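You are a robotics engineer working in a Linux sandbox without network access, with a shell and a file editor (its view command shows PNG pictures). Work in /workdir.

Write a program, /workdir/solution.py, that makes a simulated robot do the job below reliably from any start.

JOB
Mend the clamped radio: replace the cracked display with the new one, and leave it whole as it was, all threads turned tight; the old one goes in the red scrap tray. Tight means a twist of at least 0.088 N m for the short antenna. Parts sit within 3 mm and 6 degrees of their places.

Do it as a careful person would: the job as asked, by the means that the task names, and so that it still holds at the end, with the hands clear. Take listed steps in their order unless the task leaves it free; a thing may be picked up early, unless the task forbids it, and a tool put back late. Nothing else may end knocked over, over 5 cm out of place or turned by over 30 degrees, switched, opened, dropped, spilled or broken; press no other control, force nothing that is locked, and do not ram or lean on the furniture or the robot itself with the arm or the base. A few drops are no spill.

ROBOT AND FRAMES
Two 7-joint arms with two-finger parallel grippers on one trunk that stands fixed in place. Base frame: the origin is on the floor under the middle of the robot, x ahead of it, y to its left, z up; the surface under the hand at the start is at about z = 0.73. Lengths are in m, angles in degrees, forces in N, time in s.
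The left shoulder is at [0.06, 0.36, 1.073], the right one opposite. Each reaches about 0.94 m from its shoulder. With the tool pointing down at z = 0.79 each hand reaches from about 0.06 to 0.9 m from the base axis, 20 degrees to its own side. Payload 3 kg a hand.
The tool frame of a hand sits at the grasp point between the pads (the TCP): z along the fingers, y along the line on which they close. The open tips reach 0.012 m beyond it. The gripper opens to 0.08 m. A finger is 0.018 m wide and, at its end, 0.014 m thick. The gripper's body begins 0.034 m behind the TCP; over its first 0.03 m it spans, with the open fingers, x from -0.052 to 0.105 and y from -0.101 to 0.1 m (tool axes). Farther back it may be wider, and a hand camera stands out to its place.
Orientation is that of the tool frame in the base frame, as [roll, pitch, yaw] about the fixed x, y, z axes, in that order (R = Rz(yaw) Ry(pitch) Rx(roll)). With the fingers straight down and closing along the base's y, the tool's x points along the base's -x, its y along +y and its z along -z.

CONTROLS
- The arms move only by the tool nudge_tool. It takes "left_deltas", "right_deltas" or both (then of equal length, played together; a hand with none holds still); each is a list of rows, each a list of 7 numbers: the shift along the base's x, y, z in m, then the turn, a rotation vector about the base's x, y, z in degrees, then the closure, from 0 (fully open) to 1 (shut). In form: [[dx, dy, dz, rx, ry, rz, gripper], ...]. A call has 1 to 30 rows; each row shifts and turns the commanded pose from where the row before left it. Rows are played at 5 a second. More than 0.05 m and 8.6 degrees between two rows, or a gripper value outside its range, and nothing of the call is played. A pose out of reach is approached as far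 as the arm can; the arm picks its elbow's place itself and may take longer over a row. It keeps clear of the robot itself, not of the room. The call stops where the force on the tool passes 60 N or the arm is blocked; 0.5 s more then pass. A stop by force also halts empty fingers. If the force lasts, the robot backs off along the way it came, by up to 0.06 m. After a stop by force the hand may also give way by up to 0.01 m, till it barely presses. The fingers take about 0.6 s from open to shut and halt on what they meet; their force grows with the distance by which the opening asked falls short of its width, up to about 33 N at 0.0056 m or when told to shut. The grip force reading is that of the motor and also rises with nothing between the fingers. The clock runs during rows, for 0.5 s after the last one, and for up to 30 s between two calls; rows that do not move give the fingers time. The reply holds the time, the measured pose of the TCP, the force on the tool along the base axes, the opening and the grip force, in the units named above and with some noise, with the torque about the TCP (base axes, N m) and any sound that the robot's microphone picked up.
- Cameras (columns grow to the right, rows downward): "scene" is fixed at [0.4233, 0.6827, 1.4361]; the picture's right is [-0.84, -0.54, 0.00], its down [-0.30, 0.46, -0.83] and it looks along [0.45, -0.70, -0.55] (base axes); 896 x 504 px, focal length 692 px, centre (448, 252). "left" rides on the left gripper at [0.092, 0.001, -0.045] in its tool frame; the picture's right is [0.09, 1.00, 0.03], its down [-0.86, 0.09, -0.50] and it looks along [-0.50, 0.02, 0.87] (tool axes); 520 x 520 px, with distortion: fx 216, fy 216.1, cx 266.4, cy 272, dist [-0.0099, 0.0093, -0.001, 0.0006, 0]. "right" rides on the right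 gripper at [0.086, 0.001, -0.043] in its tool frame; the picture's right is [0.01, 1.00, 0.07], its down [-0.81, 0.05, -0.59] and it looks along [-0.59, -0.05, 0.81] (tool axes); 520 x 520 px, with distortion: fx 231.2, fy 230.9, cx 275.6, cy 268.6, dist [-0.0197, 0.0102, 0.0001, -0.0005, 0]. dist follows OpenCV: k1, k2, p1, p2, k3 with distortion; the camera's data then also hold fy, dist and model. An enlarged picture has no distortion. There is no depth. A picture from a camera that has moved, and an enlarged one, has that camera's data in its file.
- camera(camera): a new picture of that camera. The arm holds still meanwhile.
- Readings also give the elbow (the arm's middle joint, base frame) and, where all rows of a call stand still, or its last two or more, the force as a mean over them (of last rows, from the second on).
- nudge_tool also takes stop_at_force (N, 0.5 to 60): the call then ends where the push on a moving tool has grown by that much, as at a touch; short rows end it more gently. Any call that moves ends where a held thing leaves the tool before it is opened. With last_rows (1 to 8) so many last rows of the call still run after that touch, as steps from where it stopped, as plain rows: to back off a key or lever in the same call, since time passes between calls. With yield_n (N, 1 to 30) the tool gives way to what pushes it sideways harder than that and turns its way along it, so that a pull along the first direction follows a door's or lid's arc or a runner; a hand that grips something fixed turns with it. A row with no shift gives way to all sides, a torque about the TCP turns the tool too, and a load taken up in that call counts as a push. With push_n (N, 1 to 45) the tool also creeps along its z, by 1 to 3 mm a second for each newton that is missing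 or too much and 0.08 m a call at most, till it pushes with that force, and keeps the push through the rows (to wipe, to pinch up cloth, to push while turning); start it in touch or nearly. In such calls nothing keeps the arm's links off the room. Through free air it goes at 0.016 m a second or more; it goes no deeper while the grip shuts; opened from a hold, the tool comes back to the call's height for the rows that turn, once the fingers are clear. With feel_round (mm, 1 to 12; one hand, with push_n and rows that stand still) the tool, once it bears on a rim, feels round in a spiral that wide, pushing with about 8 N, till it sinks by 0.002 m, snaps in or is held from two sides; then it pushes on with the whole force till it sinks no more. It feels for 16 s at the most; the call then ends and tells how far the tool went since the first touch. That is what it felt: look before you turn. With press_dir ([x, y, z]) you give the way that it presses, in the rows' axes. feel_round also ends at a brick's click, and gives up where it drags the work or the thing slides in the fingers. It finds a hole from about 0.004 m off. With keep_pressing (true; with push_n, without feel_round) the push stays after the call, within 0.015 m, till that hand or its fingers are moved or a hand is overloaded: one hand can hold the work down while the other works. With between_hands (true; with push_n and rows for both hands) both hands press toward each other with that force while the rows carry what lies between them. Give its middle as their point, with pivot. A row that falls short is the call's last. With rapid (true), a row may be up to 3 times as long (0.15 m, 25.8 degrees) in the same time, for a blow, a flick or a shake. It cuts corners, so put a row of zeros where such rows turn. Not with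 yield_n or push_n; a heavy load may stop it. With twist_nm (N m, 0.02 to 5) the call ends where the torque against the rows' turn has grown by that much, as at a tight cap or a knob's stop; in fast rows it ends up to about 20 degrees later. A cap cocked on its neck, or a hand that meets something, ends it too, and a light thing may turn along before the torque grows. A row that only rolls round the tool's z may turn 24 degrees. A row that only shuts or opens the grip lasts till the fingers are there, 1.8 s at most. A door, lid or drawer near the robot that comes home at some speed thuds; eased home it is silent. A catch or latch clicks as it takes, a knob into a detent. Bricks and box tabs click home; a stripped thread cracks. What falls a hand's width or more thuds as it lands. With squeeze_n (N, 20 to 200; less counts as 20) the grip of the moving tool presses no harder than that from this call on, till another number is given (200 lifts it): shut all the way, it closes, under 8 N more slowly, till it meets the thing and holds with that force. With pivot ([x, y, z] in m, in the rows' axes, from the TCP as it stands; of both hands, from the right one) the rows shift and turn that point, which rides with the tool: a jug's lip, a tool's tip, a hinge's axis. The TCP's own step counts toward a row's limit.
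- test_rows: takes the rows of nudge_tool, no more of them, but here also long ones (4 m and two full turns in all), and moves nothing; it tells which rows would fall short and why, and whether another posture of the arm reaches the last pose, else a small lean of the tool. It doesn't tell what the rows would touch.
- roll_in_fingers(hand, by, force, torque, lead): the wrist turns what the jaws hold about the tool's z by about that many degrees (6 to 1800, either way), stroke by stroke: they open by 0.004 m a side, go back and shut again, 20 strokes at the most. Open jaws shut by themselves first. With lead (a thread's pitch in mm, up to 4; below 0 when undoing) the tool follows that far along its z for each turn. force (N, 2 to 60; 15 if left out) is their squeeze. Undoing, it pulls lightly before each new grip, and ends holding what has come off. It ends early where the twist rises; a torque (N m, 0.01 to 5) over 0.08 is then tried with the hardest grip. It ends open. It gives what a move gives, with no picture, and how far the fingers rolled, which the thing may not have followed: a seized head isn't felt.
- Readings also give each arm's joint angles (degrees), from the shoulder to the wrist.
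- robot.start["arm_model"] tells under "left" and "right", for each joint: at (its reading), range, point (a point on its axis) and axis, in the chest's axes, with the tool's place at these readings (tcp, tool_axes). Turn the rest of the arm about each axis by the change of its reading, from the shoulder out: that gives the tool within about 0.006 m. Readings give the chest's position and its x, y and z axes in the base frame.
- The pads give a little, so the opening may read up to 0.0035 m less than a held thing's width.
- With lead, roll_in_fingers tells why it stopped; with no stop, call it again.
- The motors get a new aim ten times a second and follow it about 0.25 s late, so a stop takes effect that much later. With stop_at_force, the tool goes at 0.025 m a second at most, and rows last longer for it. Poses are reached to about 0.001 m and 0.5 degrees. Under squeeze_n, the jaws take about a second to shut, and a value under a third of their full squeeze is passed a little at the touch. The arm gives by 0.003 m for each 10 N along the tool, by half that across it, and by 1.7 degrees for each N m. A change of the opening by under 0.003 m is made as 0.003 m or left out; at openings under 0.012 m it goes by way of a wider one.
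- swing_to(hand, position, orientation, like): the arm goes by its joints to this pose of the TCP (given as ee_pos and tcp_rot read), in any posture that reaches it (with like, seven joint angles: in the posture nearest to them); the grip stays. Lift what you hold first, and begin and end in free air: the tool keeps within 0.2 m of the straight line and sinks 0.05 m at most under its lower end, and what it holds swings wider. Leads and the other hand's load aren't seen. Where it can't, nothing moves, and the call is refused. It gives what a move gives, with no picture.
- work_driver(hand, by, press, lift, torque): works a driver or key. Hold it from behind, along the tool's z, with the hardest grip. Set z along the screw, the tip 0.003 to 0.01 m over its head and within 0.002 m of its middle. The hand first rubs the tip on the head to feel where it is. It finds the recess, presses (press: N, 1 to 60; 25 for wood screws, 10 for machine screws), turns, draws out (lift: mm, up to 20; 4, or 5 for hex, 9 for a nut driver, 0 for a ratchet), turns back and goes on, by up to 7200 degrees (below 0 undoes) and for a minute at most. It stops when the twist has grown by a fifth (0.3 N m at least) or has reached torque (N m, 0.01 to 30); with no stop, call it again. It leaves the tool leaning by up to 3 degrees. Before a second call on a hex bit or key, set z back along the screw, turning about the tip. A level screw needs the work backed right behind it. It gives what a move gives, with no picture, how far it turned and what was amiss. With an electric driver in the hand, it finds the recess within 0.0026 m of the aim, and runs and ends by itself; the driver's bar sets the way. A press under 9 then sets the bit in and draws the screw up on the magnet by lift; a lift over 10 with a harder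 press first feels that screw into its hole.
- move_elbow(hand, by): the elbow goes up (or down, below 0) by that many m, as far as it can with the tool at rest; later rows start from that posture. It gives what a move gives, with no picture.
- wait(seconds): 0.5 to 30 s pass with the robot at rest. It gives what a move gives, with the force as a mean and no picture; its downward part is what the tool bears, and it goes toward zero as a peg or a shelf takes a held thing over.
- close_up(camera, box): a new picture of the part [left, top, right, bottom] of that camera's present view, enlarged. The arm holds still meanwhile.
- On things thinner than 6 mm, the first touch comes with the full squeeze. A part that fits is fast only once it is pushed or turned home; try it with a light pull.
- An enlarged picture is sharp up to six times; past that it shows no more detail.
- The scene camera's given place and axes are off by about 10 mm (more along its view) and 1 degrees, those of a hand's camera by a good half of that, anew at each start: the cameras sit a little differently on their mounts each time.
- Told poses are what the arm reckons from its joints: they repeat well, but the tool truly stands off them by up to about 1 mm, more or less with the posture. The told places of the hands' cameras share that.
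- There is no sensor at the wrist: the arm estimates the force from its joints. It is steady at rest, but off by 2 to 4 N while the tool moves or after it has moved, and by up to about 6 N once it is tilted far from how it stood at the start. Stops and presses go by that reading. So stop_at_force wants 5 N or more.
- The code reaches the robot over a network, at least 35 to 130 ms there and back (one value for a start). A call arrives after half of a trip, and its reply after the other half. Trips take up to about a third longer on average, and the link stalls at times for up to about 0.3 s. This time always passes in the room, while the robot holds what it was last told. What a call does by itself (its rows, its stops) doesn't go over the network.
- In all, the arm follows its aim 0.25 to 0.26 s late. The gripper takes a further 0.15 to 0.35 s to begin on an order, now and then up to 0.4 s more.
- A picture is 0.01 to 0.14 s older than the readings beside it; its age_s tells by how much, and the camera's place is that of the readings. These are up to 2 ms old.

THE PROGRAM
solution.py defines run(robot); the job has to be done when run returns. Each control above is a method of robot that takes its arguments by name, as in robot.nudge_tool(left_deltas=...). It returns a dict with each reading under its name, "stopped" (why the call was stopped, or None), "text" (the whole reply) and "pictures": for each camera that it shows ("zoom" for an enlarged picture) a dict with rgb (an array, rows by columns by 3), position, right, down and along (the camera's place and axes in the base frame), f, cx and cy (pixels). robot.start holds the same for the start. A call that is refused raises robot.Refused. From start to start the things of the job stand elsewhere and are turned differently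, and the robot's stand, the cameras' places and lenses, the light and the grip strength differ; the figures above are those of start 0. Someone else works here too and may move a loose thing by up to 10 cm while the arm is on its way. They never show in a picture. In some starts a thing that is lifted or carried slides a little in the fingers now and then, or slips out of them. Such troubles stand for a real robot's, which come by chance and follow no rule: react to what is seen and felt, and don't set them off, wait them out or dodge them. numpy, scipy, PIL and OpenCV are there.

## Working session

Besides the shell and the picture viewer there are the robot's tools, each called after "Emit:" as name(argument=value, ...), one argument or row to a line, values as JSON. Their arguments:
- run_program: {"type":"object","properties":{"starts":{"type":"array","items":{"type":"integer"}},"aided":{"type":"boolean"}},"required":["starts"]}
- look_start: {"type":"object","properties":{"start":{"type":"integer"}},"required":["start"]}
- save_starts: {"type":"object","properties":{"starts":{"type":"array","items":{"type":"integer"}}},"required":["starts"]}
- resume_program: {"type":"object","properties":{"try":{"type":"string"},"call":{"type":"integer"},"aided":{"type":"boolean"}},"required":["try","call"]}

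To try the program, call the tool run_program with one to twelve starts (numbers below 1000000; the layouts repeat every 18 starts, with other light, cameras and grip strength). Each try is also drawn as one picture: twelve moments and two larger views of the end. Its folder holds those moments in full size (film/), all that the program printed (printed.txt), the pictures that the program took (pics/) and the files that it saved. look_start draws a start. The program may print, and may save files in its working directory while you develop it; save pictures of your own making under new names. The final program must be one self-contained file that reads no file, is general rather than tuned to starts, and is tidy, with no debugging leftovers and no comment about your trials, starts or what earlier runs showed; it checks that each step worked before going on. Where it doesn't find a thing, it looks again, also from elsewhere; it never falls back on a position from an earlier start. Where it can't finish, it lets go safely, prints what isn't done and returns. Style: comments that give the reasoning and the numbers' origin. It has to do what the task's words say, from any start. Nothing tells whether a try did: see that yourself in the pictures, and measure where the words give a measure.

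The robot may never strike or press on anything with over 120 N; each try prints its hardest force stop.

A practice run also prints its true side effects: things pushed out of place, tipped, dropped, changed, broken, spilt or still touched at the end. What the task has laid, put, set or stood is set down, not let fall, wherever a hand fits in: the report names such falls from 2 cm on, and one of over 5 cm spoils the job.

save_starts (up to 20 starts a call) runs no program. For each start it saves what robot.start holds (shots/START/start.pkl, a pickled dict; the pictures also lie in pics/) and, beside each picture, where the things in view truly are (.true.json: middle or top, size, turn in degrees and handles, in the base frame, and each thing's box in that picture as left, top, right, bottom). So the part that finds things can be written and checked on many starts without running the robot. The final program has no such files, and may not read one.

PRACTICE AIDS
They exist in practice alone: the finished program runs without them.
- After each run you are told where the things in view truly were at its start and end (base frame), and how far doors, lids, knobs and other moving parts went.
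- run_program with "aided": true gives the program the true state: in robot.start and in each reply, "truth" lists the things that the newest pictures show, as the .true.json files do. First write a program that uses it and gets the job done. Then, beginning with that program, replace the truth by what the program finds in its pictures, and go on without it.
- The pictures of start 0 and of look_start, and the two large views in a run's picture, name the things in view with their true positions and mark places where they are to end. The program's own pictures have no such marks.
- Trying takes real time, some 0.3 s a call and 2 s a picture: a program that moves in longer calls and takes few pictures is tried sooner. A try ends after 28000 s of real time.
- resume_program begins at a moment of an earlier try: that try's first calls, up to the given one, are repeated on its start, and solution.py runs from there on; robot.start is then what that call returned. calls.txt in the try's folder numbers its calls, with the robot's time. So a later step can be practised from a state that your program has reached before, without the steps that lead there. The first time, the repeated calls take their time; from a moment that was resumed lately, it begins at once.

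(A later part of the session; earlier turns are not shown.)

```bash
cd /workdir && cat src/e_hand.py
```

```text
# ---------------------------------------------------------------------------
# An arm with its gripper and camera
# ---------------------------------------------------------------------------

class Hand:
    # Balls (x, y, z, radius in mm; tool frame) round the gripper's bar, the box on its back,
    # the camera on its stalk and the flange, measured in pictures of the hand.
    BODY = np.vstack([grid([0], span(84, 21), (-58, -95), [26]), grid([-41], span(28, 28), [-70], [24]),
                      [(55, 0, -88, 16), (94, 0, -72, 28), (0, 55, -133, 44)],
                      grid([0], [0], (-135, -180, -235), [52])]) / 1000

    def __init__(self, robot, side):
        self.robot, self.side = robot, side
        model = robot.start["arm_model"][side]
        self.shoulder = np.add(robot.start["chest position"], model["point"][0])
        self.sense = np.sign(-np.dot(model["axis"][6], model["tool_axes"][2]))  # of the last joint
        self.mid_roll = self.sense * np.mean(model["range"][6])
        self.rest = tool_pose(self.shoulder * (0, 1.55, 0) + (0.45, 0, HIGH), tilt=20)
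        self.closure = 0.0
        self.load = None  # the part held
        self.hold = None  # its pose in the tool frame
        self.balked = False  # whether a try to set it down has failed
        self.mount = None  # correction of the camera's told pose
        self.eye = None  # the camera's true pose in the tool frame
        self.lens = None  # a whole view, for its lens data
        self.heard = ""
        self.read(robot.start)
        self.aim = self.T  # the commanded pose, from which rows go on

    def read(self, reply):
        own = {k[len(self.side) + 1:]: v for k, v in reply.items() if k.startswith(self.side)}
        if "ee_pos" in own:
            turn = Rotation.from_euler("xyz", own["tcp_rot"], degrees=True).as_rotvec(degrees=True)
            self.T, self.gap = pose(own["ee_pos"], turn), own["finger_gap"]
            self.joints = own["joint angles"]
            self.roll = self.sense * self.joints[6] - self.mid_roll
            self.force = np.array(own.get("mean force", own["wrist_force"])); self.q = own["joint angles"]  # DEV
        self.heard += reply.get("heard") or ""
        CLOCK[0] = reply.get("time_s", CLOCK[0]); self.text = reply.get("text", "")  # DEV
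        if reply.get("heard") or (reply.get("stopped") and "as was asked" not in reply["stopped"]): log("!!", reply.get("heard"), str(reply.get("stopped"))[:90], self.T[:3, 3])  # DEV
        # Nothing that is handled here is thinner than 9 mm.
        if self.load and (self.gap < 0.005 or "left the tool" in (reply.get("stopped") or "")):
            part, self.load, self.aim = self.load, None, self.T
            raise Lost(part, self)
        return reply

    # -- Moving

    @staticmethod
    def coordinates(T):
        """Place, lean from straight down, and yaw."""
        lean = unit(np.cross(-Z, T[:3, 2])) * np.degrees(np.arccos(min(1, -T[2, 2])))
        return np.array([*T[:3, 3], *lean[:2], heading(-(pose(turn=-lean) @ T)[:3, 0])])

    def way(self, poses, step, degrees):
        """Poses through the given ones, at most step and degrees apart.

        The yaw goes round the way that keeps the last joint within its range.
        """
        out, roll = [poses[0]], self.roll
        for A, B in zip(poses, poses[1:]):
            a = self.coordinates(A)
            d = self.coordinates(B) - a
            d[5] = wrap(d[5])
            if abs(d[5]) > 3 or np.linalg.norm(d[:2]) > 0.02:
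                before, roll = roll, self.posture(B[None])[1][0]
                d[5] += 360 * round((roll - before - d[5]) / 360)
            count = max(np.linalg.norm(d[:3]) / step, (np.linalg.norm(d[3:5]) + abs(d[5])) / degrees)
            out += [pose(c[:3], (*c[3:5], 0)) @ tool_pose((0, 0, 0), c[5])
                    for c in np.linspace(a, a + d, int(count) + 2)[1:]]
        return out

    def rows(self, poses, step=0.04, degrees=8):
        way = self.way([self.aim, *poses], step, degrees)
        return [[*(B - A)[:3, 3], *turn_between(A, B)] for A, B in zip(way, way[1:])]

    def deltas(self, rows):
        return {self.side + "_deltas": [[*map(float, row), float(self.closure)] for row in rows]}

    def play(self, rows, **options):
        """Play any number of rows; tells whether they were stopped."""
        return any(self.read(self.robot.nudge_tool(**self.deltas(rows[n:n + 30]), **options))["stopped"]
                   for n in range(0, len(rows), 30))

    def move(self, *poses):
        stopped, T = self.play(self.rows(poses) + [np.zeros(6)]), poses[-1]
        distance, angle = apart(self.T, T)
        if len(poses) > 1 and abs(self.posture(T[None])[1][0] - self.roll) > 25: log("roll guess", self.posture(T[None])[1].round(), round(self.roll), self.q, T[:3, 3])  # DEV
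        if stopped or distance > 0.005 or angle > 3:
            self.aim = self.T
            log("off", distance, angle, self.q, self.force)  # DEV
            raise Mishap(f"the {self.side} hand did not get where it was sent")
        # Each move ends some 0.3 mm off its aim, at random: trust a reading only by a quarter.
        self.aim = pose((T + (self.T - T) / 4)[:3, 3], turn_between(T, self.T) / 4) @ shifted(T, -T[:3, 3])

    def untwist(self):
        """Left to itself, the elbow wanders out to the side: swing it back over the arm's line."""
        first, second, third, *others = self.joints
        if abs(third) > 25:
            turn = Rotation.from_matrix(self.aim[:3, :3]).as_euler("xyz", degrees=True)
            like = [wrap(first + third), second * float(np.cos(np.radians(third))), 0, *others]
            with contextlib.suppress(self.robot.Refused):
                self.read(self.robot.swing_to(hand=self.side, position=self.aim[:3, 3].tolist(),
                                              orientation=turn.tolist(), like=like))
            log("untwist", [first, second, third], self.joints[:3], apart(self.T, self.aim)[0].round(4))  # DEV

    def go_to_height(self, z, step=0.02, **options):
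        """Go straight up or down; tells whether the hand was stopped."""
        rise = z - self.aim[2, 3]
        count = int(abs(rise) / step) + 1
        stopped = self.play([[0, 0, rise / count, 0, 0, 0]] * count, **options)
        self.aim = at_height(self.aim, self.T[2, 3] if stopped else z)
        return stopped

    def rise(self, by, step=0.02, **options):
        return self.go_to_height(self.T[2, 3] + by, step, **options)

    def lower(self, z, force=6, step=0.002):
        """Go down to z, or until something bears the hand; tells whether something does.

        The force estimate wanders in motion, so only a second stop at one height counts.
        """
        last = np.inf
        for _ in range(8):
            if not self.go_to_height(z, step, stop_at_force=force):
                return False
            if last - self.T[2, 3] < 0.001:
                break
            last = self.T[2, 3]
        return True

    # -- Gripping

    def open(self, gap):
        self.load, self.closure = None, max(0, 1 - gap / 0.08)
        if abs(self.gap - min(gap, 0.08)) > 0.003:
            self.play(np.zeros((2, 6)))

    def close(self, part, grip):
        """Shut the fingers on a part; grip is the tool's pose in the part's frame."""
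        self.closure, hold = 1.0, part.held(grip)
        width = part.width(inv(hold))
        for _ in range(5):
            before = self.gap
            self.play(np.zeros((2, 6)), squeeze_n=part.squeeze)
            if before - self.gap < 0.0005:
                break
        log("close", part.name, self.gap, round(width, 4), _)  # DEV
        if not width - 0.005 < self.gap < width + 0.003:  # the pads give, and the antenna tapers
            self.open(part.opening(grip))
            raise Lost(part, self)
        self.load, self.hold, self.balked, part.T, part.done = part, hold, False, None, False

    # -- Where it can go

    def posture(self, poses):
        """Guess how the arm stands at each of some poses, with its elbow up.

        Returns the ease (1: well within reach, under 0: out of it), the last joint's angle from
        the middle of its range, and points along the forearm. Lengths are the arm model's.
        """
        upper, fore, offset, hand = 0.3266, 0.3928, 0.088, 0.207
        x, z = poses[:, :3, 0], poses[:, :3, 2]
        last = poses[:, :3, 3] - hand * z
        back = unit(self.shoulder - last)
        for _ in range(3):
            line = last + offset * back - self.shoulder
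            length, normal = np.sqrt(dot(line, line)), unit(np.cross(Z, line))
            # The forearm's axis passes over the elbow, by 12 degrees as seen from the wrist.
            dip = np.arccos(np.clip((fore ** 2 + length ** 2 - upper ** 2) / (2 * fore * length), -1, 1)) + 0.21
            forearm = np.cos(dip) * unit(line) + np.sin(dip) * np.cross(normal, unit(line))
            # A nearly straight wrist keeps its hinge level.
            hinge = np.cross(forearm, z) + 0.4 * dot(forearm, z) ** 4 * normal
            back = unit(np.cross(hinge, z))
        roll = wrap(np.degrees(np.arctan2(dot(np.cross(x, back), z), dot(x, back))) - self.mid_roll)
        ease = np.hstack([(upper + fore - 0.006 - length) / 0.03, (length - 0.25) / 0.1,
                          (152 - abs(roll)) / 30, (dot(hinge, normal) + 0.1) / 0.4]).min(1)
        points = [last + offset * back - along * forearm + across * unit(hinge)
                  for along, across in grid((0, 0.07, 0.14, 0.21), span(0.07, 0.07))]
        return np.minimum(ease, 1), roll[:, 0], np.stack(points, 1)

    def room(self, poses, gap, obstacles, level, load=np.zeros((0, 3))):
        """For each pose, how far the arm, the hand and a load's points keep from a tree of obstacles.

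        It is negative where the arm or the hand's body comes down to the given level.
        """
        # The fingers do least harm where they touch, so they are taken 7 mm thinner than they are.
        fingers = np.array([(0, 7, 3, 2), (0, 14, -12, 4), (0, 22, -28, 7)]) / 1000 + (0, gap / 2, 0, 0)
        light = np.vstack([fingers, fingers * (1, -1, 1, 1), np.pad(load, ((0, 0), (0, 1)))])
        balls, forearm = np.vstack([light, self.BODY]), self.posture(poses)[2]
        centres = np.hstack([balls[:, :3] @ poses[:, :3, :3].transpose(0, 2, 1) + poses[:, None, :3, 3], forearm])
        radii = np.append(balls[:, 3], [0.06] * forearm.shape[1])
        room = (obstacles.query(centres, distance_upper_bound=0.09)[0] - radii).min(1)
        lowest = (centres[..., 2] - radii)[:, len(light):].min(1)
        return np.where(lowest > level + 0.002, room, -1)

    def reaches(self, poses):
        reply = self.robot.test_rows(**self.deltas(self.rows(poses, 0.5, 90)))
        if "every row is in reach" not in reply["text"]: log("short:", reply["text"][:150], self.coordinates(poses[-1]))  # DEV
        return "every row is in reach" in reply["text"]

    # -- Seeing

    def calibrate(self):
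        """Find out how the camera sits; the black pads need a light ground behind them."""
        for tilt in (20, 40, 0):
            self.move(tool_pose(self.rest[:3, 3], tilt=tilt))
            self.mount = np.eye(4)
            self.lens = self.look()
            self.eye = inv(self.T) @ self.lens.T
            shots = []
            for gap, groups in ((0.016, [slice(0, 2)]), (0.08, [slice(0, 1), slice(1, 2)])):
                self.open(gap)
                for tips in groups:
                    points = apply(self.T, np.vstack(finger_bodies(gap)[tips]))
                    shots.append((View(self.enlarged(points, 0.015)), self.gap))
            mount, support = mount_correction(self.eye, shots)
            log("mount", self.side, mount[:3, 3] * 1000, round(support, 2))  # DEV
            if support > 0.6:
                self.mount, self.eye = mount, self.eye @ mount
                return
        raise Failed(f"the {self.side} camera does not see its fingers")

    def view(self, picture):
        view = View(picture, self.mount)
        for body in finger_bodies(self.gap):
            view.hide(apply(self.T, body))
        return view

    def look(self):
        return self.view(self.read(self.robot.camera(camera=self.side))["pictures"][self.side])

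    def sees(self, point):
        self.lens.T = self.T @ self.eye
        return sample(self.lens.usable, self.lens.project([point]))[0] > 0

    def enlarged(self, points, margin):
        self.lens.T = self.T @ self.eye
        pixels, size = self.lens.project(points), self.lens.size
        half = np.ptp(pixels, axis=0).max() / 2 + margin * self.lens.scale_at(np.mean(points, 0))
        half = np.clip(half, size.min() / 12, size.min() / 2)  # sharp up to six times
        centre = np.clip((pixels.min(0) + pixels.max(0)) / 2, half, size - half)
        frame = [int(v) for v in (*(centre - half), *(centre + half))]
        return self.read(self.robot.close_up(camera=self.side, box=frame))["pictures"]["zoom"]

    def zoom(self, points, margin=0.01):
        return self.view(self.enlarged(points, margin))

    def check_hold(self):
        """See how the load lies in the fingers; returns the distance and angle by which it has slid.

        Between the pads it can only slide in their plane and swing about the line of closing.
        """
        shape, before = self.load.shape, self.hold
        view = self.zoom(apply(self.T @ before, shape.points))
        view.T, reaches = self.eye, (0.002, 0.001, 0.0005)
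        slop = (0.002, 0.0002, 0.002, *((0.1, 0.2, 0) if self.load.round else (0.3, 1, 0.5)))
        keep("hold", (self.load.name, shape.points, before, view))  # DEV
        down = unit(-self.T[2, :3] * (1, 0, 1))
        swings = not self.load.name.endswith("knob")  # too little of a knob shows to tell
        far = [pose(turn=angle * Y) @ shifted(before, by * down)
               for angle, by in grid(span(72 * swings, 12), np.arange(0, shape.size.max() / 2, 0.01))]
        (_, far), = search([view], shape, far, grid(span(0.006, 0.003), [0], span(0.006, 0.003)), 0.002)
        shifts = grid(span(0.009, 0.0015), [0], span(0.009, 0.0015))
        turns = np.array([pose(turn=angle * Y) for angle in span(15 * swings, 3)])
        slid = [search([view], shape, turns @ T, shifts, 0.001)[0][1] for T in (before, far)]
        support, seen = confirm(view, shape, (before, *slid), slop, reaches)
        if self.load.name.endswith("display") and apart(inv(seen), self.load.grip)[1] < 15:
            # Its screen faces the camera then, and has a far crisper border than its body.
            support, seen = best([(support, seen), refine([view], shape.only(shape.marks), seen, slop, reaches)[:2]])
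        log("hold", self.load.name, round(support, 2), (apply(seen, shape.middle) - apply(before, shape.middle)) * 1000, turn_between(before, seen).round(1))  # DEV
        if support > (0.3 if swings else 0.65):
            self.hold = seen
        return apart(self.hold, before)
```

```bash
cd /workdir && cat src/f_bench.py
```

```text
# ---------------------------------------------------------------------------
# The things on the bench
# ---------------------------------------------------------------------------

class Thing:
    """A shape at the pose T, which is None while it is held or lost."""

    def __init__(self, name, shape, T=None):
        self.name, self.shape, self.T = name, shape, T
        # Points all over its surface, for keeping clear of it.
        patches = []
        for index, _ in shape.solids:
            for a, b, c in shape.points[index][ConvexHull(shape.points[index], qhull_options="QJ").simplices]:
                steps = np.linspace(0, 1, 2 + int(np.ptp([a, b, c], axis=0).max() / 0.01))
                u, v = grid(steps, steps).T
                patches.append((a + np.outer(u, b - a) + np.outer(v, c - a))[u + v < 1.001])
        skin = np.vstack(patches)
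        self.skin = skin[np.unique(np.round(skin / 0.005), axis=0, return_index=True)[1]]
        self.felt = False  # whether T is known from setting it down, which is finer than sight

    @property
    def points(self):
        return apply(self.T, self.shape.points)

    @property
    def middle(self):
        return apply(self.T, self.shape.middle)

    def resting(self, T, z):
        """T, raised or lowered until the thing rests at the height z."""
        return shifted(T, (z - apply(T, self.shape.points)[:, 2].min()) * Z)

    def squared(self, T, normal):
        """T, turned about the thing's middle until its nearest face lies flat on a plane."""
        axis = max([*T[:3, :3].T, *-T[:3, :3].T], key=lambda axis: axis @ normal)
        middle = apply(T, self.shape.middle)
        turn = unit(np.cross(axis, normal)) * np.degrees(np.arccos(min(1, axis @ normal)))
        return pose(middle, turn) @ shifted(T, -middle)

    def settled(self, T, z):
        return self.resting(self.squared(T, Z), z)

    def turns(self, rough):
        """The ways in which it can rest, centred over the origin."""
        return [pose(turn=yaw * Z) for yaw in range(0, 180, 10)]

    def lookalikes(self, T):
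        """The other ways round in which it would take up about the same room as at T."""
        return []


class Part(Thing):
    """A part of the radio: home is its pose there, grip the tool's pose on it for fitting."""

    def __init__(self, name, shape, home, grip, squeeze, parking):
        super().__init__(name, shape, home)
        self.home, self.grip, self.squeeze, self.parking = home, grip, squeeze, parking
        self.round = abs(shape.size[0] - shape.size[1]) < 0.001
        self.done = False  # whether it has been let go where it is to stay

    def turns(self, rough):
        """Roughly, a part looks the same from both ends."""
        faces = [0 * Y, 90 * Y] if self.round else [0 * Y, 90 * Y, 90 * X, -90 * Y, -90 * X, 180 * X]
        turns = [pose(turn=yaw * Z) @ pose(turn=face) for face in faces[:3 if rough else 6]
                 for yaw in range(0, 180 if rough else 360, 10 if self.round else 20)
                 if not self.round or face.any() or not yaw]
        return [self.resting(shifted(T, -apply(T, self.shape.middle)), 0) for T in turns]

    def lookalikes(self, T):
        size, middle = self.shape.size, self.shape.middle
        turns = ([180 * X, 90 * X, -90 * X, 90 * Y, -90 * Y] if self.round
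                 else Rotation.create_group("O").as_rotvec(degrees=True))
        return [self.resting(T @ pose(middle, turn) @ pose(-middle), apply(T, self.shape.points)[:, 2].min())
                for turn in turns if turn.any() and abs(abs(apply(pose(turn=turn), size)) - size).max() < 0.008]

    def on_radio(self):
        return self.T is not None and np.linalg.norm((self.T - self.home)[:3, 3] / (1, 1, 30)) < 0.005

    def held(self, grip):
        """Its pose in the tool frame, once the pads have squared and centred it."""
        hold = self.squared(inv(grip), Y)
        return shifted(hold, -apply(hold, self.shape.middle) * Y)

    def width(self, grip):
        return np.ptp(apply(inv(grip), self.shape.points)[:, 1])

    def opening(self, grip):
        return min(0.08, self.width(grip) + 0.016)


class Bench:
    """Knows where things are, and takes the hands there without touching anything."""

    # Place, yaw and tilt of the left hand for views of the table from all sides it can reach.
    STATIONS = [((0.45, 0.25), -15, 0), ((0.72, 0.25), -70, 0), ((0.66, 0.03), -20, -10),
                ((0.5, 0), 0, 0), ((0.47, -0.22), 20, 0)]

    def __init__(self, robot):
        self.hands = self.right, self.left = Hand(robot, "right"), Hand(robot, "left")
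        self.things = []
        self.radio = None  # the pose of its frame, on the table
        self.level = None  # the table's height
        self.table = None
        self.chassis = None
        self.tours = 0
        self.failures = []  # tool poses at which something went wrong
        self.tray = self.add(Thing("scrap tray", tray_shape()))
        self.tray.skin = self.tray.skin[abs(self.tray.skin[:, :2]).max(1) > 0.042]  # it is hollow

    def add(self, thing):
        self.things.append(thing)
        return thing

    def known(self, *but):
        """Points on all the things whose places are known."""
        return np.vstack([apply(t.T, t.skin) for t in self.things if t.T is not None and t not in but])

    def distance_to_known(self, points):
        return cKDTree(self.known()[:, :2]).query(points[:, :2])[0]

    def in_tray(self, points):
        if self.tray.T is None:
            return np.zeros(points.shape[:-1], bool)
        return abs(apply(inv(self.tray.T), points)[..., :2]).max(-1) < 0.042

    def obstacles(self, *but):
        return cKDTree(np.vstack([self.table.clutter, self.known(*but)]), balanced_tree=False, compact_nodes=False)

    # -- Getting about

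    def engage(self, hand):
        """One hand works at a time, while the other rests at its side."""
        for other in self.hands:
            if other is not hand and apart(other.T, other.rest)[0] > 0.02:
                self.travel(other, other.rest)
        if hand and hand.mount is None:
            self.travel(hand, hand.rest)
            hand.calibrate()

    def travel(self, hand, T):
        """Go up, across and down to T, no higher than leaves 2 cm of room.

        A load goes slowly and comes down as soon as it can: should it slip, it has not far to fall.
        """
        load = apply(hand.hold, hand.load.skin) if hand.load else np.zeros((0, 3))
        obstacles = self.table and self.obstacles()

        def cramped(poses, room):
            return hand.room(poses, hand.gap, obstacles, self.level, load) < room if self.table else False

        ends = np.array([hand.aim, T])
        way = np.array(hand.way([at_height(end, 0) for end in ends], 0.012, 7))
        heights = way[:, 2, 3]
        hanging = (way[:, 2, :3] @ load.T).min(1, initial=0)
        heights[:] = np.maximum(ends[:, 2, 3].min(), self.level + 0.015 - hanging) if self.table else HIGH
        low = heights < HIGH
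        while low.any():
            low[low] = cramped(way[low], 0.02)
            heights[low] += 0.01
            low &= heights < HIGH
        if hand.load:
            heights[:] = ndimage.maximum_filter1d(heights, 3)
            heights[:] = np.minimum(np.maximum.accumulate(heights), np.maximum.accumulate(heights[::-1])[::-1])
        else:
            way = np.array([at_height(end, heights.max()) for end in ends])
        way[[0, -1], 2, 3] = np.maximum(way[[0, -1], 2, 3], ends[:, 2, 3])
        if hand.load: log("route", " ".join(f"{h * 100:.0f}" for h in heights - self.level))  # DEV
        hand.move(way[0], *way)  # a move cuts a corner that is given only once
        hand.untwist()
        down = np.array(hand.way([way[-1], T], 0.012, 8))
        tight = down[cramped(down, 0.012)]
        if len(tight):
            hand.go_to_height(min(tight[0][2, 3] + 0.012, way[-1][2, 3]))
            if hand.lower(T[2, 3], step=0.005):
                self.failures.append(T)
                raise Mishap(f"something is in the way of the {hand.side} hand")
        if way[-1][2, 3] > T[2, 3]:
            hand.move(T)

    def tour(self):
        """Stop the left hand at each station; each tour sees things from a little elsewhere."""
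        self.engage(self.left)
        aside = 0.02 * (self.tours // 2 % 3) * np.array([-1, 1, 0])
        self.tours += 1
        for place, yaw, tilt in self.STATIONS[::1 if self.tours % 2 else -1]:
            self.travel(self.left, tool_pose(aside + (*place, HIGH), yaw, tilt))
            self.left.open(0.08)
            yield self.left

    def circle(self, radio, z, points, margin):
        """Enlarged views of some points from three sides, with the left hand at z over the radio."""
        views = []
        for yaw in heading(radio[:3, 0]) + np.array([40, -35, -100]):
            T = tool_pose((*radio[:2, 3], z), yaw) @ pose(0.05 * X)
            self.left.move(T) if views else self.travel(self.left, T)
            self.left.open(0.08)
            views.append(self.left.zoom(points, margin))
        return views

    def survey(self):
        return keep("survey", [hand.look() for hand in self.tour()])  # DEV
        return [hand.look() for hand in self.tour()]

    # -- Finding things

    def find_radio(self):
        """Find the radio, which faces the robot; returns its scale and the survey's views."""
        stretches = 0.04 * np.array([(1, 1, 0), (0, 0, 1)])
        places = grid(np.arange(0.35, 0.95, 0.015), span(0.42, 0.015), TABLE + span(0.1, 0.02))
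        for _ in range(3):
            shape, views = radio_shape(), self.survey()
            guesses = search(views, shape, [pose(turn=yaw * Z) for yaw in (-30, 0, 30)], places, 0.011, 5)
            support, T, scale = best(
                refine(views, shape, narrow(views, shape, T, 0.02, level=False),
                       (0.005, 0.005, 0.005, 0, 0, 5), (0.005, 0.003, 0.002), stretches)
                for _, T in guesses)
            log("radio", round(support, 2), T[:3, 3], scale)  # DEV
            if support < 0.4:
                continue
            shape = shape.scaled(scale)
            top = apply(T, shape.size[2] * Z)
            support, self.radio, rest = refine(self.circle(T, top[2] + 0.04, [top - 0.11 * Z], 0.075), shape, T,
                                               (0.003, 0.003, 0.003, 0, 0, 2), (0.003, 0.0015, 0.001), stretches)
            log("radio", round(support, 2), self.radio[:3, 3], round(heading(self.radio[:3, 0]), 1), scale * rest)  # DEV
            if support > 0.35:
                self.level = self.radio[2, 3]
                return scale * rest, views
        raise Failed("the radio was not found")

    def find_leaflet(self, views):
        shape = leaflet_shape()
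        turns = [pose(turn=(heading(self.radio[:3, 0]) + yaw) * Z) for yaw in span(30, 6)]
        # Its lower edge has bare table in front of it and none behind.
        places = self.table.cells[::2, ::2][self.table.top[::2, ::2]]
        strips = box((-25, 10, 50), span(200, 20), [0])
        weights = np.where(strips[:, 0] < 0, 1, -1)
        scores = np.array([self.table.is_bare(places[:, None] + apply(T, strips)) @ weights for T in turns])
        likely = places[scores.max(0) > 0.7 * scores.max()]
        (_, T), = search(views, shape, turns, likely, 0.012)
        support, T, scale = refine(views, shape, narrow(views, shape, T, 0.015), (0.01, 0.01, 0, 0, 0, 5),
                                   (0.02, 0.01, 0.005, 0.004), 0.1 * np.eye(3))
        log("leaflet", round(support, 2), T[:3, 3], scale)  # DEV
        if support > 0.35:  # else it stays in the table's map, as an unknown thing
            self.add(Thing("leaflet", shape.scaled(scale), T))

    def identify(self, part, views, guess):
        """How well, and in which pose, close views show the part near a guess."""
        if len(views) < 2:
            return 0, guess

        def judge(T, slop=(0.002, 0.002, 0, 0, 0, 5), reaches=(0.002, 0.0015)):
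            _, T, _ = refine(views, part.shape, T, slop, reaches)
            # The views disagree by a millimetre or so, which each is allowed to make up for.
            slop = (0.001, 0.001, 0, 0, 0, 1)
            return np.mean([refine([view], part.shape, T, slop, (0.002, 0.001))[0] for view in views]), T

        near = (*apply(guess, part.shape.middle)[:2], self.level) + grid(*[span(0.018, 0.003)] * 2, [0])
        near[self.in_tray(near), 2] += TRAY_FLOOR
        (_, T), = search(views, part.shape, part.turns(rough=False), near, 0.002)
        support, T = judge(narrow(views, part.shape, T, 0.004))
        if support > 0.3:
            ways = [(support, T), *map(judge, part.lookalikes(T))]
            log("  ways", np.array([s for s, _ in ways]).round(2), np.array([evidence(views, part.shape, A) for _, A in ways]).round(1))  # DEV
            _, support, T = best((3 * s + evidence(views, part.shape, A), s, A) for s, A in ways)
        log("  candidate", part.name, round(support, 2), len(views), T[:3, 3], T[:3, 2], round(heading(T[:3, 1]) - 90))  # DEV
        return support, T

    def guesses(self, thing, views, near, earlier, count):
        """Poses at which whole views suggest the thing.

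        First come those that match best, lie near a point, cover the table (above all
        where it was bare earlier) and stand apart from the edges of known things.
        """
        places = self.table.suspects()
        places = places[self.distance_to_known(places) > 0.006]
        covered = ~self.table.is_bare(places) & ~self.in_tray(places)
        bonus = (0.2 * covered + 0.2 * (covered & earlier.is_bare(places))
                 + 15 * np.minimum(self.distance_to_known(places), 0.022)
                 - 0.6 * np.linalg.norm((places - near)[:, :2], axis=1))
        return [T for _, T in search(views, thing.shape, thing.turns(rough=True), places, 0.004, count, bonus)]

    def locate(self, thing, near, views=None):
        """Search the whole table for a thing, and bring the map of the table up to date."""
        thing.T, thing.felt, earlier = None, False, self.table
        for count in (5, 8, 12):
            views = views or self.survey()
            self.table = Table(views, (*self.radio[:2, 3], self.level))
            guesses = self.guesses(thing, views, near, earlier, count)
            if isinstance(thing, Part):
                support, T = self.inspect(thing, guesses)
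            else:
                support, T, scale = best(refine(views, thing.shape, T, (0.005, 0.005, 0, 0, 0, 8),
                                                (0.008, 0.004), 0.06 * np.eye(3)[:2]) for T in guesses)
            log("locate", thing.name, round(support, 2), T[:3, 3])  # DEV
            if support > 0.45:
                thing.T = T
                # Contact shadows make known things look 2 cm wider in the map.
                clutter = self.table.clutter
                self.table.clutter = clutter[(self.distance_to_known(clutter) > 0.025) & ~self.in_tray(clutter)]
                return
            views = None
        raise Failed(f"the {thing.name} was not found")

    def inspect(self, part, guesses):
        """Parts are too small for whole views: enlarge each guess from several stations."""
        close = [[] for _ in guesses]
        for hand in self.tour():
            for T, views in zip(guesses, close):
                point = apply(T, part.shape.middle)
                sight = np.linspace(point, (hand.T @ hand.eye)[:3, 3], 50)[3:]
                if hand.sees(point) and cKDTree(self.known()).query(sight)[0].min() > 0.012:
                    views.append(hand.zoom([point], part.shape.size.max() / 2 + 0.025))
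        keep("inspect", (part.name, part.shape.points, guesses, close, self.level))  # DEV
        return best(self.identify(part, views, T) for T, views in zip(guesses, close))

    def find_on_seat(self, part):
        """Tell whether a part sits at its place in the radio, or is caught over it."""
        self.engage(self.left)
        self.left.go_to_height(self.level + 0.32)  # over a housing that stands on the shafts
        rises = grid([0], [0], np.arange(0, self.clear_height(part), 0.0015))
        points = apply(part.home, part.shape.points)
        views = self.circle(self.radio, self.level + 0.32, np.vstack([points, points + rises[-1]]), 0.01)
        keep("seat", (part.name, part.shape.points, part.home, rises, views))  # DEV
        (_, T), = search(views, part.shape, [part.home], rises, 0.0015)
        support, T, _ = refine(views, part.shape, T, (0.002, 0.002, 0.002, 2, 2, 0), (0.003, 0.0015, 0.001))
        log("seat", part.name, round(support, 2), (T - part.home)[:3, 3] * 1000)  # DEV
        if support > 0.45:
            part.T = part.home if apart(T, part.home)[0] < 0.003 else at_height(part.home, T[2, 3])
        return support > 0.45

    def clear_height(self, part):
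        """How far over its place a part's foot is 5 mm clear of the shafts' ends."""
        return self.chassis.points[:, 2].max() + 0.005 - part.home[2, 3]

    def recheck(self, hand, thing):
        """Look once more from close by: the thing is lost unless it is seen about where expected."""
        view = hand.zoom(thing.points, 0.012)
        if hand.load:
            view.hide(apply(hand.T @ hand.hold, hand.load.shape.points))
        keep("still", (thing.name, thing.shape.points, thing.T, view))  # DEV
        small = isinstance(thing, Part)
        spin = 0 if small and thing.round and thing.T[2, 2] ** 2 > 0.5 else 3
        (_, moved), = search([view], thing.shape, [thing.T], grid(*[span(0.008, 0.002)] * 2, [0]), 0.002)
        support, T = confirm(view, thing.shape, (thing.T, moved), (0.002, 0.002, 0, 0, 0, spin),
                             (0.003, 0.0015, 0.001) if small else (0.01, 0.008))
        log("still", thing.name, round(support, 2), (T - thing.T)[:3, 3] * 1000, round(apart(T, thing.T)[1], 1))  # DEV
        if support < 0.38:
            raise Lost(thing, hand)
        vote, other = best((evidence([view], thing.shape, A), A) for A in (T, *thing.lookalikes(T)))
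        if vote > evidence([view], thing.shape, T) + 0.4:  # about what one plain mark gives
            thing.T = other
            raise Mishap(f"the {thing.name} lies another way round")
        if not thing.felt or apart(T, thing.T)[0] > 0.003:
            thing.T = T
```

```bash
cd /workdir && cat src/g_handling.py src/h_job.py
```

```text
# ---------------------------------------------------------------------------
# Picking parts up from the table and setting them down
# ---------------------------------------------------------------------------

class Handling(Bench):
    """Chooses among many poses by their cost: 0 is ideal, a few are fair, infinity is impossible."""

    def cost(self, hand, poses, gap, obstacles):
        """The hand wants 25 mm of room; under 7 mm the pictures don't vouch for it."""
        ease = hand.posture(poses)[0]
        room = np.zeros(len(poses))
        room[ease > 0] = hand.room(poses[ease > 0], gap, obstacles, self.level)
        tilt = np.arccos(np.minimum(-poses[:, 2, 2], 1))
        costs = np.interp(room, (0, 0.007, 0.025), (14, 2, 0)) + 0.5 * (1 - ease) + tilt
        for T in self.failures:
            costs += 3 * (abs(poses - T)[:, :2] < (0.15, 0.15, 0.15, 0.015)).all((1, 2))
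        return np.where(room > 0, costs, np.inf)

    @staticmethod
    def cheapest(hand, poses, costs, after=()):
        """The cheapest (cost, pose) that the arm can come down on, after some other poses."""
        for k in np.argsort(costs)[:6]:
            way = [shifted(T, up * Z) for T in (*after, poses[k]) for up in (0.1, 0, 0.1)]
            if costs[k] < np.inf and hand.reaches(way):
                return costs[k], poses[k]
        return np.inf, None

    def spots(self, wish, size):
        """Free places on the table for a thing, near a point in the radio's frame, and their costs."""
        cells = self.table.cells[::2, ::2][self.table.inner[::2, ::2]]
        room = cKDTree(self.obstacles().data[:, :2]).query(cells[:, :2])[0] - size[1] / 2
        costs = 30 * np.maximum(0.05 - room, 0) + 4 * np.linalg.norm(cells - apply(self.radio, wish), axis=1)
        if size[2] > 0.06:  # it would be in the way of the gripper's bar at work near these two
            for thing in self.things:
                if thing.name in ("scrap tray", "new display") and thing.T is not None:
                    costs += 12 * np.maximum(0.22 - np.linalg.norm(cells - thing.middle, axis=1), 0)
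        left, chosen = np.where(room > 0.02, costs, np.inf), []
        while len(chosen) < 24 and left.min() < np.inf:
            chosen.append(left.argmin())
            left[np.linalg.norm(cells - cells[chosen[-1]], axis=1) < 0.045] = np.inf
        return cells[chosen], costs[chosen] - costs.min()

    @staticmethod
    def stances(part, hold):
        """The ways to set a held part down at the origin, by tilting the tool: (cost, tool, part at rest).

        A part that leans by well under its tipping angle, and so sinks little, settles on that face.
        """
        for tilt in range(-90, 46, 5):
            held = tool_pose((0, 0, 0), 0, tilt) @ hold
            held = part.resting(shifted(held, -apply(held, part.shape.middle)), 0)
            rest = part.settled(held, 0)
            length, _, height = np.ptp(apply(rest, part.shape.points), axis=0)
            lean, tipping = apart(held, rest)[1], np.degrees(np.arctan(length / height))
            if lean < 3:
                yield 0, rest @ inv(hold), rest
            elif lean < 0.6 * tipping and length * np.radians(lean) < 0.015:
                yield 1 + 3 * lean / tipping, held @ inv(hold), rest

    @staticmethod
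    def frames(spots):
        """Each spot at every yaw, and the costs to go with them."""
        places, costs = spots
        yaws = range(0, 360, 15)
        return np.array([pose(place, yaw * Z) for place in places for yaw in yaws]), np.repeat(costs, len(yaws))

    def feel_table(self):
        """Touch a free spot with the shut fingertips; returns its height."""
        hand = self.left
        frames, costs = self.frames(self.spots((-0.13, 0.15, 0), (0.06, 0.06, 0)))
        poses = frames @ tool_pose(TIPS * Z)
        for _ in range(3):
            _, T = self.cheapest(hand, poses, costs + self.cost(hand, poses, 0, self.obstacles()))
            if T is None:
                break
            hand.open(0)
            self.travel(hand, shifted(T, 0.025 * Z))
            if hand.lower(T[2, 3] - 0.015, step=0.003) and hand.T[2, 3] < T[2, 3] + 0.005:
                return hand.T[2, 3] - TIPS
            costs[np.linalg.norm((poses - T)[:, :2, 3], axis=1) < 0.05] = np.inf
        raise Failed("the table was not felt where it was seen")

    def plan(self, part, takes, spots, drawback):
        """The cheapest way to leave a part at one of the spots: (cost, hand, pose to take it, pose to leave it).

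        takes lists (cost, hand, tool pose), with None for the pose if the part is already held.
        drawback gives a further cost for each pose in which the part would be left.
        """
        options = []
        for cost, hand, T in takes:
            for lean_cost, tool, rest in self.stances(part, hand.hold if T is None else part.held(inv(part.T) @ T)):
                # Upright is best and upside down worst; the left hand is the one that fits parts.
                fixed = cost + lean_cost + 8 * (1 - rest[2, 2]) + 0.5 * (hand is self.right)
                options.append((fixed + np.arccos(min(-tool[2, 2], 1)), fixed, hand, T, tool, rest))
        (frames, spot_costs), obstacles = self.frames(spots), self.obstacles(part)
        plan = (np.inf, None, None, None)
        for least, fixed, hand, T, tool, rest in sorted(options, key=lambda option: option[0]):
            if least > plan[0] - 1:
                break
            poses = frames @ tool
            costs = (fixed + spot_costs + abs(hand.posture(poses)[1]) / 1000
                     + self.cost(hand, poses, part.opening(inv(rest) @ tool), obstacles))
            if drawback and costs.min() < plan[0]:
                costs[costs < plan[0]] += drawback(frames[costs < plan[0]] @ rest)
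            cost, end = self.cheapest(hand, poses, np.where(costs < plan[0], costs, np.inf), [] if T is None else [T])
            if end is not None:
                plan = (cost, hand, T, end)
        log("plan", part.name, len(options), round(plan[0], 1))  # DEV
        return plan

    def put_down(self, hand, spots, drawback=None):
        """Set the load down at one of the spots; tells whether the hand can."""
        part, into_tray = hand.load, self.in_tray(spots[0]).any()
        for _ in range(4):
            *_, T = self.plan(part, [(0, hand, None)], spots, drawback)
            if T is None:
                return False
            log("placing", part.name, hand.side, T[:3, 3], hand.coordinates(T)[3:].round())  # DEV
            self.travel(hand, shifted(T, 0.035 * Z))
            distance, angle = hand.check_hold()
            if distance < 0.005 and angle < 3:
                break
        if into_tray:
            self.recheck(hand, self.tray)
        floor = self.level + TRAY_FLOOR * into_tray
        borne = hand.lower(T[2, 3] - 0.015, step=0.003)
        left_at = hand.T @ hand.hold
        log("set down", part.name, round((apply(left_at, part.shape.points)[:, 2].min() - floor) * 1000, 1))  # DEV
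        # If it touches early in two places, it is not the places that are wrong but its pose in the fingers.
        if not hand.balked and (not borne or apply(left_at, part.shape.points)[:, 2].min() > floor + 0.008):
            hand.balked = True
            self.table.clutter = np.vstack([self.table.clutter, apply(part.resting(left_at, floor), part.skin)])
            raise Lost(self.tray, hand) if into_tray else Mishap(f"the place for the {part.name} is not free")
        hand.open(part.opening(inv(hand.hold)))
        part.T, part.done = part.settled(left_at, floor), into_tray
        part.felt = apart(part.T, left_at)[1] < 3
        hand.move(self.over(part, hand.aim))
        self.recheck(hand, part)
        return True

    def park(self, hand):
        """Set the load down on the table: tall parts to the left, others where both hands reach."""
        if not self.put_down(hand, self.spots(hand.load.parking, hand.load.shape.size)):
            raise Failed(f"there is no room to set the {hand.load.name} down")

    @staticmethod
    def over(part, T):
        """T, raised until the fingertips are 2 cm over the part."""
        return at_height(T, part.points[:, 2].max() + 0.032)

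    def grasp(self, hand, part, grip):
        """From over a part, bring the open fingers down on both sides of it and shut them."""
        T = part.T @ grip
        hand.open(part.opening(grip))
        hand.move(self.over(part, T))
        if hand.lower(T[2, 3], step=0.004):
            if hand.T[2, 3] > T[2, 3] + 0.006:  # else a finger has met a low neighbour, and the grip will do
                raise Lost(part, hand)
            hand.rise(0.001)
        hand.close(part, inv(part.T) @ at_height(T, hand.T[2, 3]))

    def pick(self, hand, part, T):
        grip = inv(part.T) @ T
        log("pick", part.name, hand.side, T[:3, 3], hand.coordinates(T)[3:].round())  # DEV
        self.engage(hand)
        self.travel(hand, self.over(part, T))
        try:
            self.recheck(hand, part)
            self.grasp(hand, part, grip)
        except Lost:
            self.failures.append(T)
            raise
        hand.rise(0.02, 0.007)

    def grips(self, hand, part, skew):
        """The (cost, tool pose) pairs that take a resting part, skew degrees off one of its short axes."""
        if part.round and abs(part.T[2, 2]) > 0.9:
            yaws = range(skew, 360, 30)
        else:
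            yaws = {heading(axis) + turn + off for axis, length in zip(part.T[:3, :3].T, part.shape.size)
                    if abs(axis[2]) < 0.6 and length < 0.07 for turn in (-90, 90) for off in (-skew, skew)}
        ends = (part.grip[2, 3], part.shape.middle[2], 0.015)[:3 if part.shape.size[2] > 0.07 else 2]
        places, skin = apply(part.T, np.outer(ends, Z)), apply(part.T, part.skin)
        for place in places:  # the fingertips stay 3 mm over the ground, the gripper's bar 1 cm over the part
            near = skin[np.linalg.norm((skin - place)[:, :2], axis=1) < 0.03, 2]
            place[2] = max(place[2], near.max() - 0.022, skin[:, 2].min() + 0.015)
        obstacles, itself = self.obstacles(part), cKDTree(skin)
        for yaw in yaws:
            poses = np.array([tool_pose(place, yaw, tilt)
                              for place in np.unique(places.round(4), axis=0) for tilt in range(-60, 31, 10)])
            costs = self.cost(hand, poses, part.opening(inv(part.T) @ poses[0]), obstacles)
            fine = (costs < np.inf) & (hand.room(poses, 0.2, itself, self.level) > 0.002)  # fingers aside
            yield from zip(costs[fine] + skew / 10, poses[fine])

    def carry(self, part, spots, drawback=None):
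        """Move a resting part to one of the spots with whichever hand does it best; tells whether one can."""
        self.engage(None)
        keep("bench", self.frozen())  # DEV
        takes = []
        for skew in (0, 15, 30):
            if all(cost > 1 + skew / 10 for cost, *_ in takes):
                takes += [(cost, hand, T) for hand in self.hands for cost, T in self.grips(hand, part, skew)]
        _, hand, T, _ = self.plan(part, takes, spots, drawback)
        if hand is None:
            return False
        self.pick(hand, part, T)
        if not self.put_down(hand, spots, drawback):
            raise Mishap(f"the {part.name} has turned in the fingers")
        return True

    def frozen(self):  # DEV
        hands = {k: {a: b for a, b in vars(v).items() if a not in ("robot", "lens", "load")} for k, v in vars(self).items() if isinstance(v, Hand)}  # DEV
        things = [(type(t).__name__, {**vars(t), "shape": vars(t.shape)}) for t in self.things]  # DEV
        return {"hands": hands, "things": things, "table": vars(self.table), "radio": self.radio, "level": self.level}  # DEV
    # DEV
    def fetch(self, part):
        """Get a part into the left hand, held as for fitting.

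        One that lies, is out of reach or is badly turned is first stood up in a free place.
        """
        hand, gap, obstacles = self.left, part.opening(part.grip), self.obstacles(part)

        def drawback(rests):
            """The cost of the next grip: as for fitting, or slanting from the top of a lying part."""
            if rests[0][2, 2] > 0.9:
                grips = [pose(turn=yaw * Z) @ part.grip for yaw in range(0, 360, 60 if part.round else 360)]
            else:
                place = (*apply(rests[0], part.grip[:3, 3])[:2], self.level + 0.016)
                grips = [inv(rests[0]) @ tool_pose(place, heading(rests[0][:3, 2]) + yaw, tilt)
                         for yaw, tilt in ((180, 30), (0, -45))]
            return np.min([self.cost(hand, rests @ grip, gap, obstacles) for grip in grips], axis=0, initial=4)

        for _ in range(7):
            self.engage(hand)
            if part.T[2, 2] > 0.9:
                poses = np.array([part.T @ pose(turn=yaw * Z) @ part.grip
                                  for yaw in range(0, 360, 15 if part.round else 360)])
                costs = self.cost(hand, poses, gap, self.obstacles(part))
                costs[1:] += 0.5  # taken as it was set down, it lies in the fingers as it did
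                cost, T = self.cheapest(hand, poses, costs)
                if cost < 4:
                    part.T = T @ inv(part.grip)
                    return self.pick(hand, part, T)
            if not self.carry(part, self.spots(part.parking, part.shape.size), drawback):
                break
        raise Failed(f"no hand can take the {part.name} as it lies")


# ---------------------------------------------------------------------------
# The repair
# ---------------------------------------------------------------------------

class Repair(Handling):
    PITCH = 0.75  # mm; the antenna's thread
    TIGHT = 0.1  # N m; the 0.088 asked for, and a little for the wrist's rough estimate
    FIRM = 0.14  # N m; a margin on top of that, about where the pads begin to slip

    def __init__(self, robot):
        super().__init__(robot)
        self.parts = {}
        self.missing = {}  # lost things, with the place where each was last

    def look_round(self):
        self.things = [self.tray]
        scale, views = self.find_radio()
        self.table = Table(views, self.radio[:3, 3])
        self.find_leaflet(views)
        # The pictures give the housing's top to 0.5 mm, but the table only to 3 mm.
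        whole = self.add(Thing("radio", radio_shape().scaled(scale), self.radio))
        top = self.level + 0.154 * scale[2]
        self.level = self.feel_table()
        log("level", round(self.level, 4), round((top - self.level) / 0.154, 4))  # DEV
        self.radio, scale[2] = at_height(self.radio, self.level), (top - self.level) / 0.154
        self.things.remove(whole)
        self.model_parts(scale)
        for thing in (self.tray, self.parts["new display"]):
            self.locate(thing, self.radio[:3, 3], views)

    def model_parts(self, scale):
        self.chassis = self.add(Thing("chassis", chassis_shape().scaled(scale), self.radio))
        layout = radio_parts()
        layout["new display"] = (display_shape(), layout["cracked display"][1])
        for name, (shape, place) in layout.items():
            shape = shape.scaled(scale)
            top = shape.size[2]
            grip, squeeze, parking = {
                # The knobs stand too close for a finger between them: close from front and back.
                "antenna": (tool_pose((0, 0, top - 0.021), -90), 30, (-0.14, 0.22, 0)),
                "knob": (tool_pose((0, 0, 0.014), -90), 200, (-0.14, 0.08, 0)),
                "housing": (tool_pose((0, 0, top - 0.012)), 35, (-0.02, 0.14, 0)),
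                # 4 mm forward, to keep the fingers off the chassis behind it.
                "display": (tool_pose((-0.004, 0, top - 0.004)), 25, (-0.15, 0, 0)),
            }[name.split()[-1]]
            home = self.radio @ pose(np.array(place) * scale / 1000)
            self.parts[name] = self.add(Part(name, shape, home, grip, squeeze, parking))
        self.parts["new display"].T = None

    def roll(self, part, by, **options):
        """Turn the antenna in (by above 0) or out; tells why the wrist stopped, if it did."""
        hand = self.left
        hand.load = None
        reply = hand.read(hand.robot.roll_in_fingers(hand=hand.side, by=by, force=40,
                                                     lead=self.PITCH if by > 0 else -self.PITCH, **options))
        log("roll", options, reply.get("fingers rolled"), hand.gap, (hand.T @ hand.hold - part.home)[:3, 3] * 1000)  # DEV
        holding = hand.gap < part.width(part.grip)
        hand.load, hand.closure = (part, 1.0) if holding else (None, 1 - hand.gap / 0.08)
        hand.aim = hand.T
        return reply["stopped"]

    def screw(self, part, way, **options):
        """Roll the held antenna in (way 1) or out (-1) until the wrist stops; tells why it did."""
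        hand = self.left
        for _ in range(4):  # a call makes about two and a half turns; the thread has under four
            stopped = self.roll(part, 1800 * way, **options)
            if stopped:
                return stopped
            # The strokes leave the tool leaning a little: set it straight and grip anew.
            hand.open(part.opening(part.grip))
            hand.move(at_height(part.home @ part.grip, hand.T[2, 3]))
            hand.close(part, inv(hand.hold))
        return "it keeps turning"

    def lift_off(self, part):
        """Take a part off the radio."""
        hand, seated = self.left, part.T is part.home
        self.engage(hand)
        self.travel(hand, self.over(part, part.T @ part.grip))
        before = part.T @ part.grip  # DEV
        self.grasp(hand, part, part.grip)
        hand.move(hand.T)  # the pads have pulled the arm onto the part: follow, so that nothing binds
        log("pulled", part.name, (hand.T - before)[:3, 3] * 1000, turn_between(before, hand.T))  # DEV
        gripped_at = hand.T
        if part.name == "antenna" and "come off" not in self.screw(part, -1):
            hand.open(part.opening(part.grip))
            raise Lost(part, hand)
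        # A knob takes up to 42 N, under which the arm gives by up to 25 mm.
        clear = (part.home @ inv(hand.hold))[2, 3] + self.clear_height(part) + 0.02
        if hand.go_to_height(clear, 0.004, stop_at_force=55):
            hand.open(part.opening(part.grip))
            raise Lost(part, hand)
        # How it lies in the fingers tells its place in the radio more finely than the survey did.
        distance, angle = hand.check_hold()
        if seated and distance < 0.003 and angle < 3:  # else it has slid since
            part.home = gripped_at @ hand.hold

    def take_off(self, name):
        if self.parts[name].on_radio():
            self.lift_off(self.parts[name])
            self.park(self.left)

    def scrap(self):
        part, hand = self.parts["cracked display"], self.left
        offsets = grid(span(0.018, 0.018), span(0.018, 0.018), [TRAY_FLOOR])
        spots = apply(self.tray.T, offsets), 30 * np.linalg.norm(offsets[:, :2], axis=1)
        if part.on_radio():
            self.lift_off(part)
            self.parts["new display"].home = part.home
            if not self.put_down(hand, spots):
                self.park(hand)
        for _ in range(3):
            if (part.done and self.in_tray(part.middle)) or self.carry(part, spots):
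                return
            if not self.carry(part, self.spots(part.parking, part.shape.size)):
                break
        if not self.in_tray(part.middle):
            raise Failed("no hand can bring the cracked display to the tray")

    def slide_on(self, part, short):
        """Lower the held part until it is no more than short over its place.

        The fits leave 0.5 mm of play. Where the part catches, it is lifted a little
        and tried again close to where it sank deepest, since its edges are bevelled.
        """
        hand = self.left
        over = shifted(part.home, (self.clear_height(part) + 0.01) * Z)
        self.travel(hand, over @ inv(hand.hold))
        for tries in (7, 19, 37):
            hand.check_hold()
            distance, angle = apart(inv(hand.hold), part.grip)
            if distance > 0.006 or angle > 8:  # held like this, a finger would meet the radio
                raise Mishap(f"the {part.name} has slid in the fingers")
            T, z = part.home @ inv(hand.hold), (over @ inv(hand.hold))[2, 3] - 0.005
            untried = np.vstack([np.zeros(3), *(turned([(0.8 * ring, 0)], 6 * ring) for ring in range(1, 5))])
            deepest = np.array([0, 0, np.inf])
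            for _ in range(tries):
                k = np.linalg.norm(untried[:, :2] - 0.8 * deepest[:2], axis=1).argmin()
                hand.move(at_height(shifted(T, untried[k]), z))
                borne = hand.lower(T[2, 3] - 0.008, step=0.003)
                reached = (hand.T - T)[:3, 3]
                log("slide", part.name, (untried[k, :2] * 1000).round(1), (reached * 1000).round(1))  # DEV
                if borne and reached[2] < short:
                    return
                untried, deepest = np.delete(untried, k, 0), min(deepest, reached, key=lambda place: place[2])
                z = hand.T[2, 3] + 0.004
                hand.go_to_height(z)
            hand.go_to_height((over @ inv(hand.hold))[2, 3], 0.005)
        raise Mishap(f"the {part.name} does not go on")

    def press_home(self, part):
        """Push a knob down with the shut fingertips until it is heard to snap."""
        hand = self.left
        above = self.over(part, part.home @ part.grip)
        for force in (48, 55):
            if "snap" in hand.heard:
                break
            hand.move(above)
            hand.open(0)
            hand.go_to_height(above[2, 3] - 0.012)
            hand.rise(-0.048, 0.002, stop_at_force=force)
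            log("press", part.name, force, round((hand.T[2, 3] - above[2, 3] + 0.02) * 1000, 1), hand.force[2])  # DEV
            hand.go_to_height(above[2, 3])
        if "snap" not in hand.heard:
            raise Lost(part, hand)

    def put_on(self, name):
        part, hand = self.parts[name], self.left
        if part.done and part.T is part.home:
            return
        self.lift_off(part) if part.on_radio() else self.fetch(part)
        hand.heard = ""
        self.slide_on(part, 0.0055 if part.round else 0.003)
        if name == "antenna":
            if "torque asked" not in self.screw(part, 1, torque=self.TIGHT):
                hand.open(part.opening(part.grip))
                raise Lost(part, hand)
            self.roll(part, 60, torque=self.FIRM)
        hand.go_to_height(hand.T[2, 3])  # end any push first, or the hand would jump
        hand.open(part.opening(part.grip))
        part.T, part.felt = part.home, True
        hand.go_to_height(self.over(part, hand.T)[2, 3], 0.01)
        if name.endswith("knob"):
            self.press_home(part)
        part.done = True
        self.recheck(hand, part)

    def recover(self, mishap):
        """Put down what is held, and find what has gone missing."""
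        log("RECOVER", mishap)  # DEV
        if isinstance(mishap, Lost):
            self.missing[mishap.thing] = mishap.near
        for hand in self.hands:
            if hand.load:
                self.park(hand)
        for thing, near in list(self.missing.items()):
            thing.T = None
            at_radio = isinstance(thing, Part) and np.linalg.norm((near - self.radio[:3, 3])[:2]) < 0.06
            if not (at_radio and self.find_on_seat(thing)):
                self.locate(thing, near)
            del self.missing[thing]

    def persist(self, step, *names):
        mishap = None
        for _ in range(8):
            try:
                if mishap:
                    self.recover(mishap)
                return step(*names)
            except Mishap as error:
                mishap = error
        raise Failed(f"{mishap}, also after trying again")

    def withdraw(self):
        """Set down what is held and take the hands away."""
        for hand in self.hands:
            if hand.load:
                with contextlib.suppress(Lost):
                    self.park(hand)
        self.engage(None)

    def steps(self):
        """Stripping, and then building up in the leaflet's order."""
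        outer = ["antenna", "volume knob", "channel knob", "housing"]
        return [("find the radio, the tray and the new display", self.look_round),
                *[(f"take off the {name}", self.take_off, name) for name in outer],
                ("put the cracked display in the tray", self.scrap),
                *[(f"fit the {name}", self.put_on, name) for name in ["new display", *outer[::-1]]],
                ("take the hands away", self.withdraw)]


def run(robot):
    repair = Repair(robot)
    steps = repair.steps()
    for n, (_, *step) in enumerate(steps):
        try:
            log("=====", _)  # DEV
            repair.persist(*step)
        except (Failed, robot.Refused) as error:
            with contextlib.suppress(Failed, Mishap, robot.Refused):
                repair.withdraw()
            print(f"Stopped: {error}. Not done: " + "; ".join(what for what, *_ in steps[n:]))
            return
    print("The radio is mended.")
```

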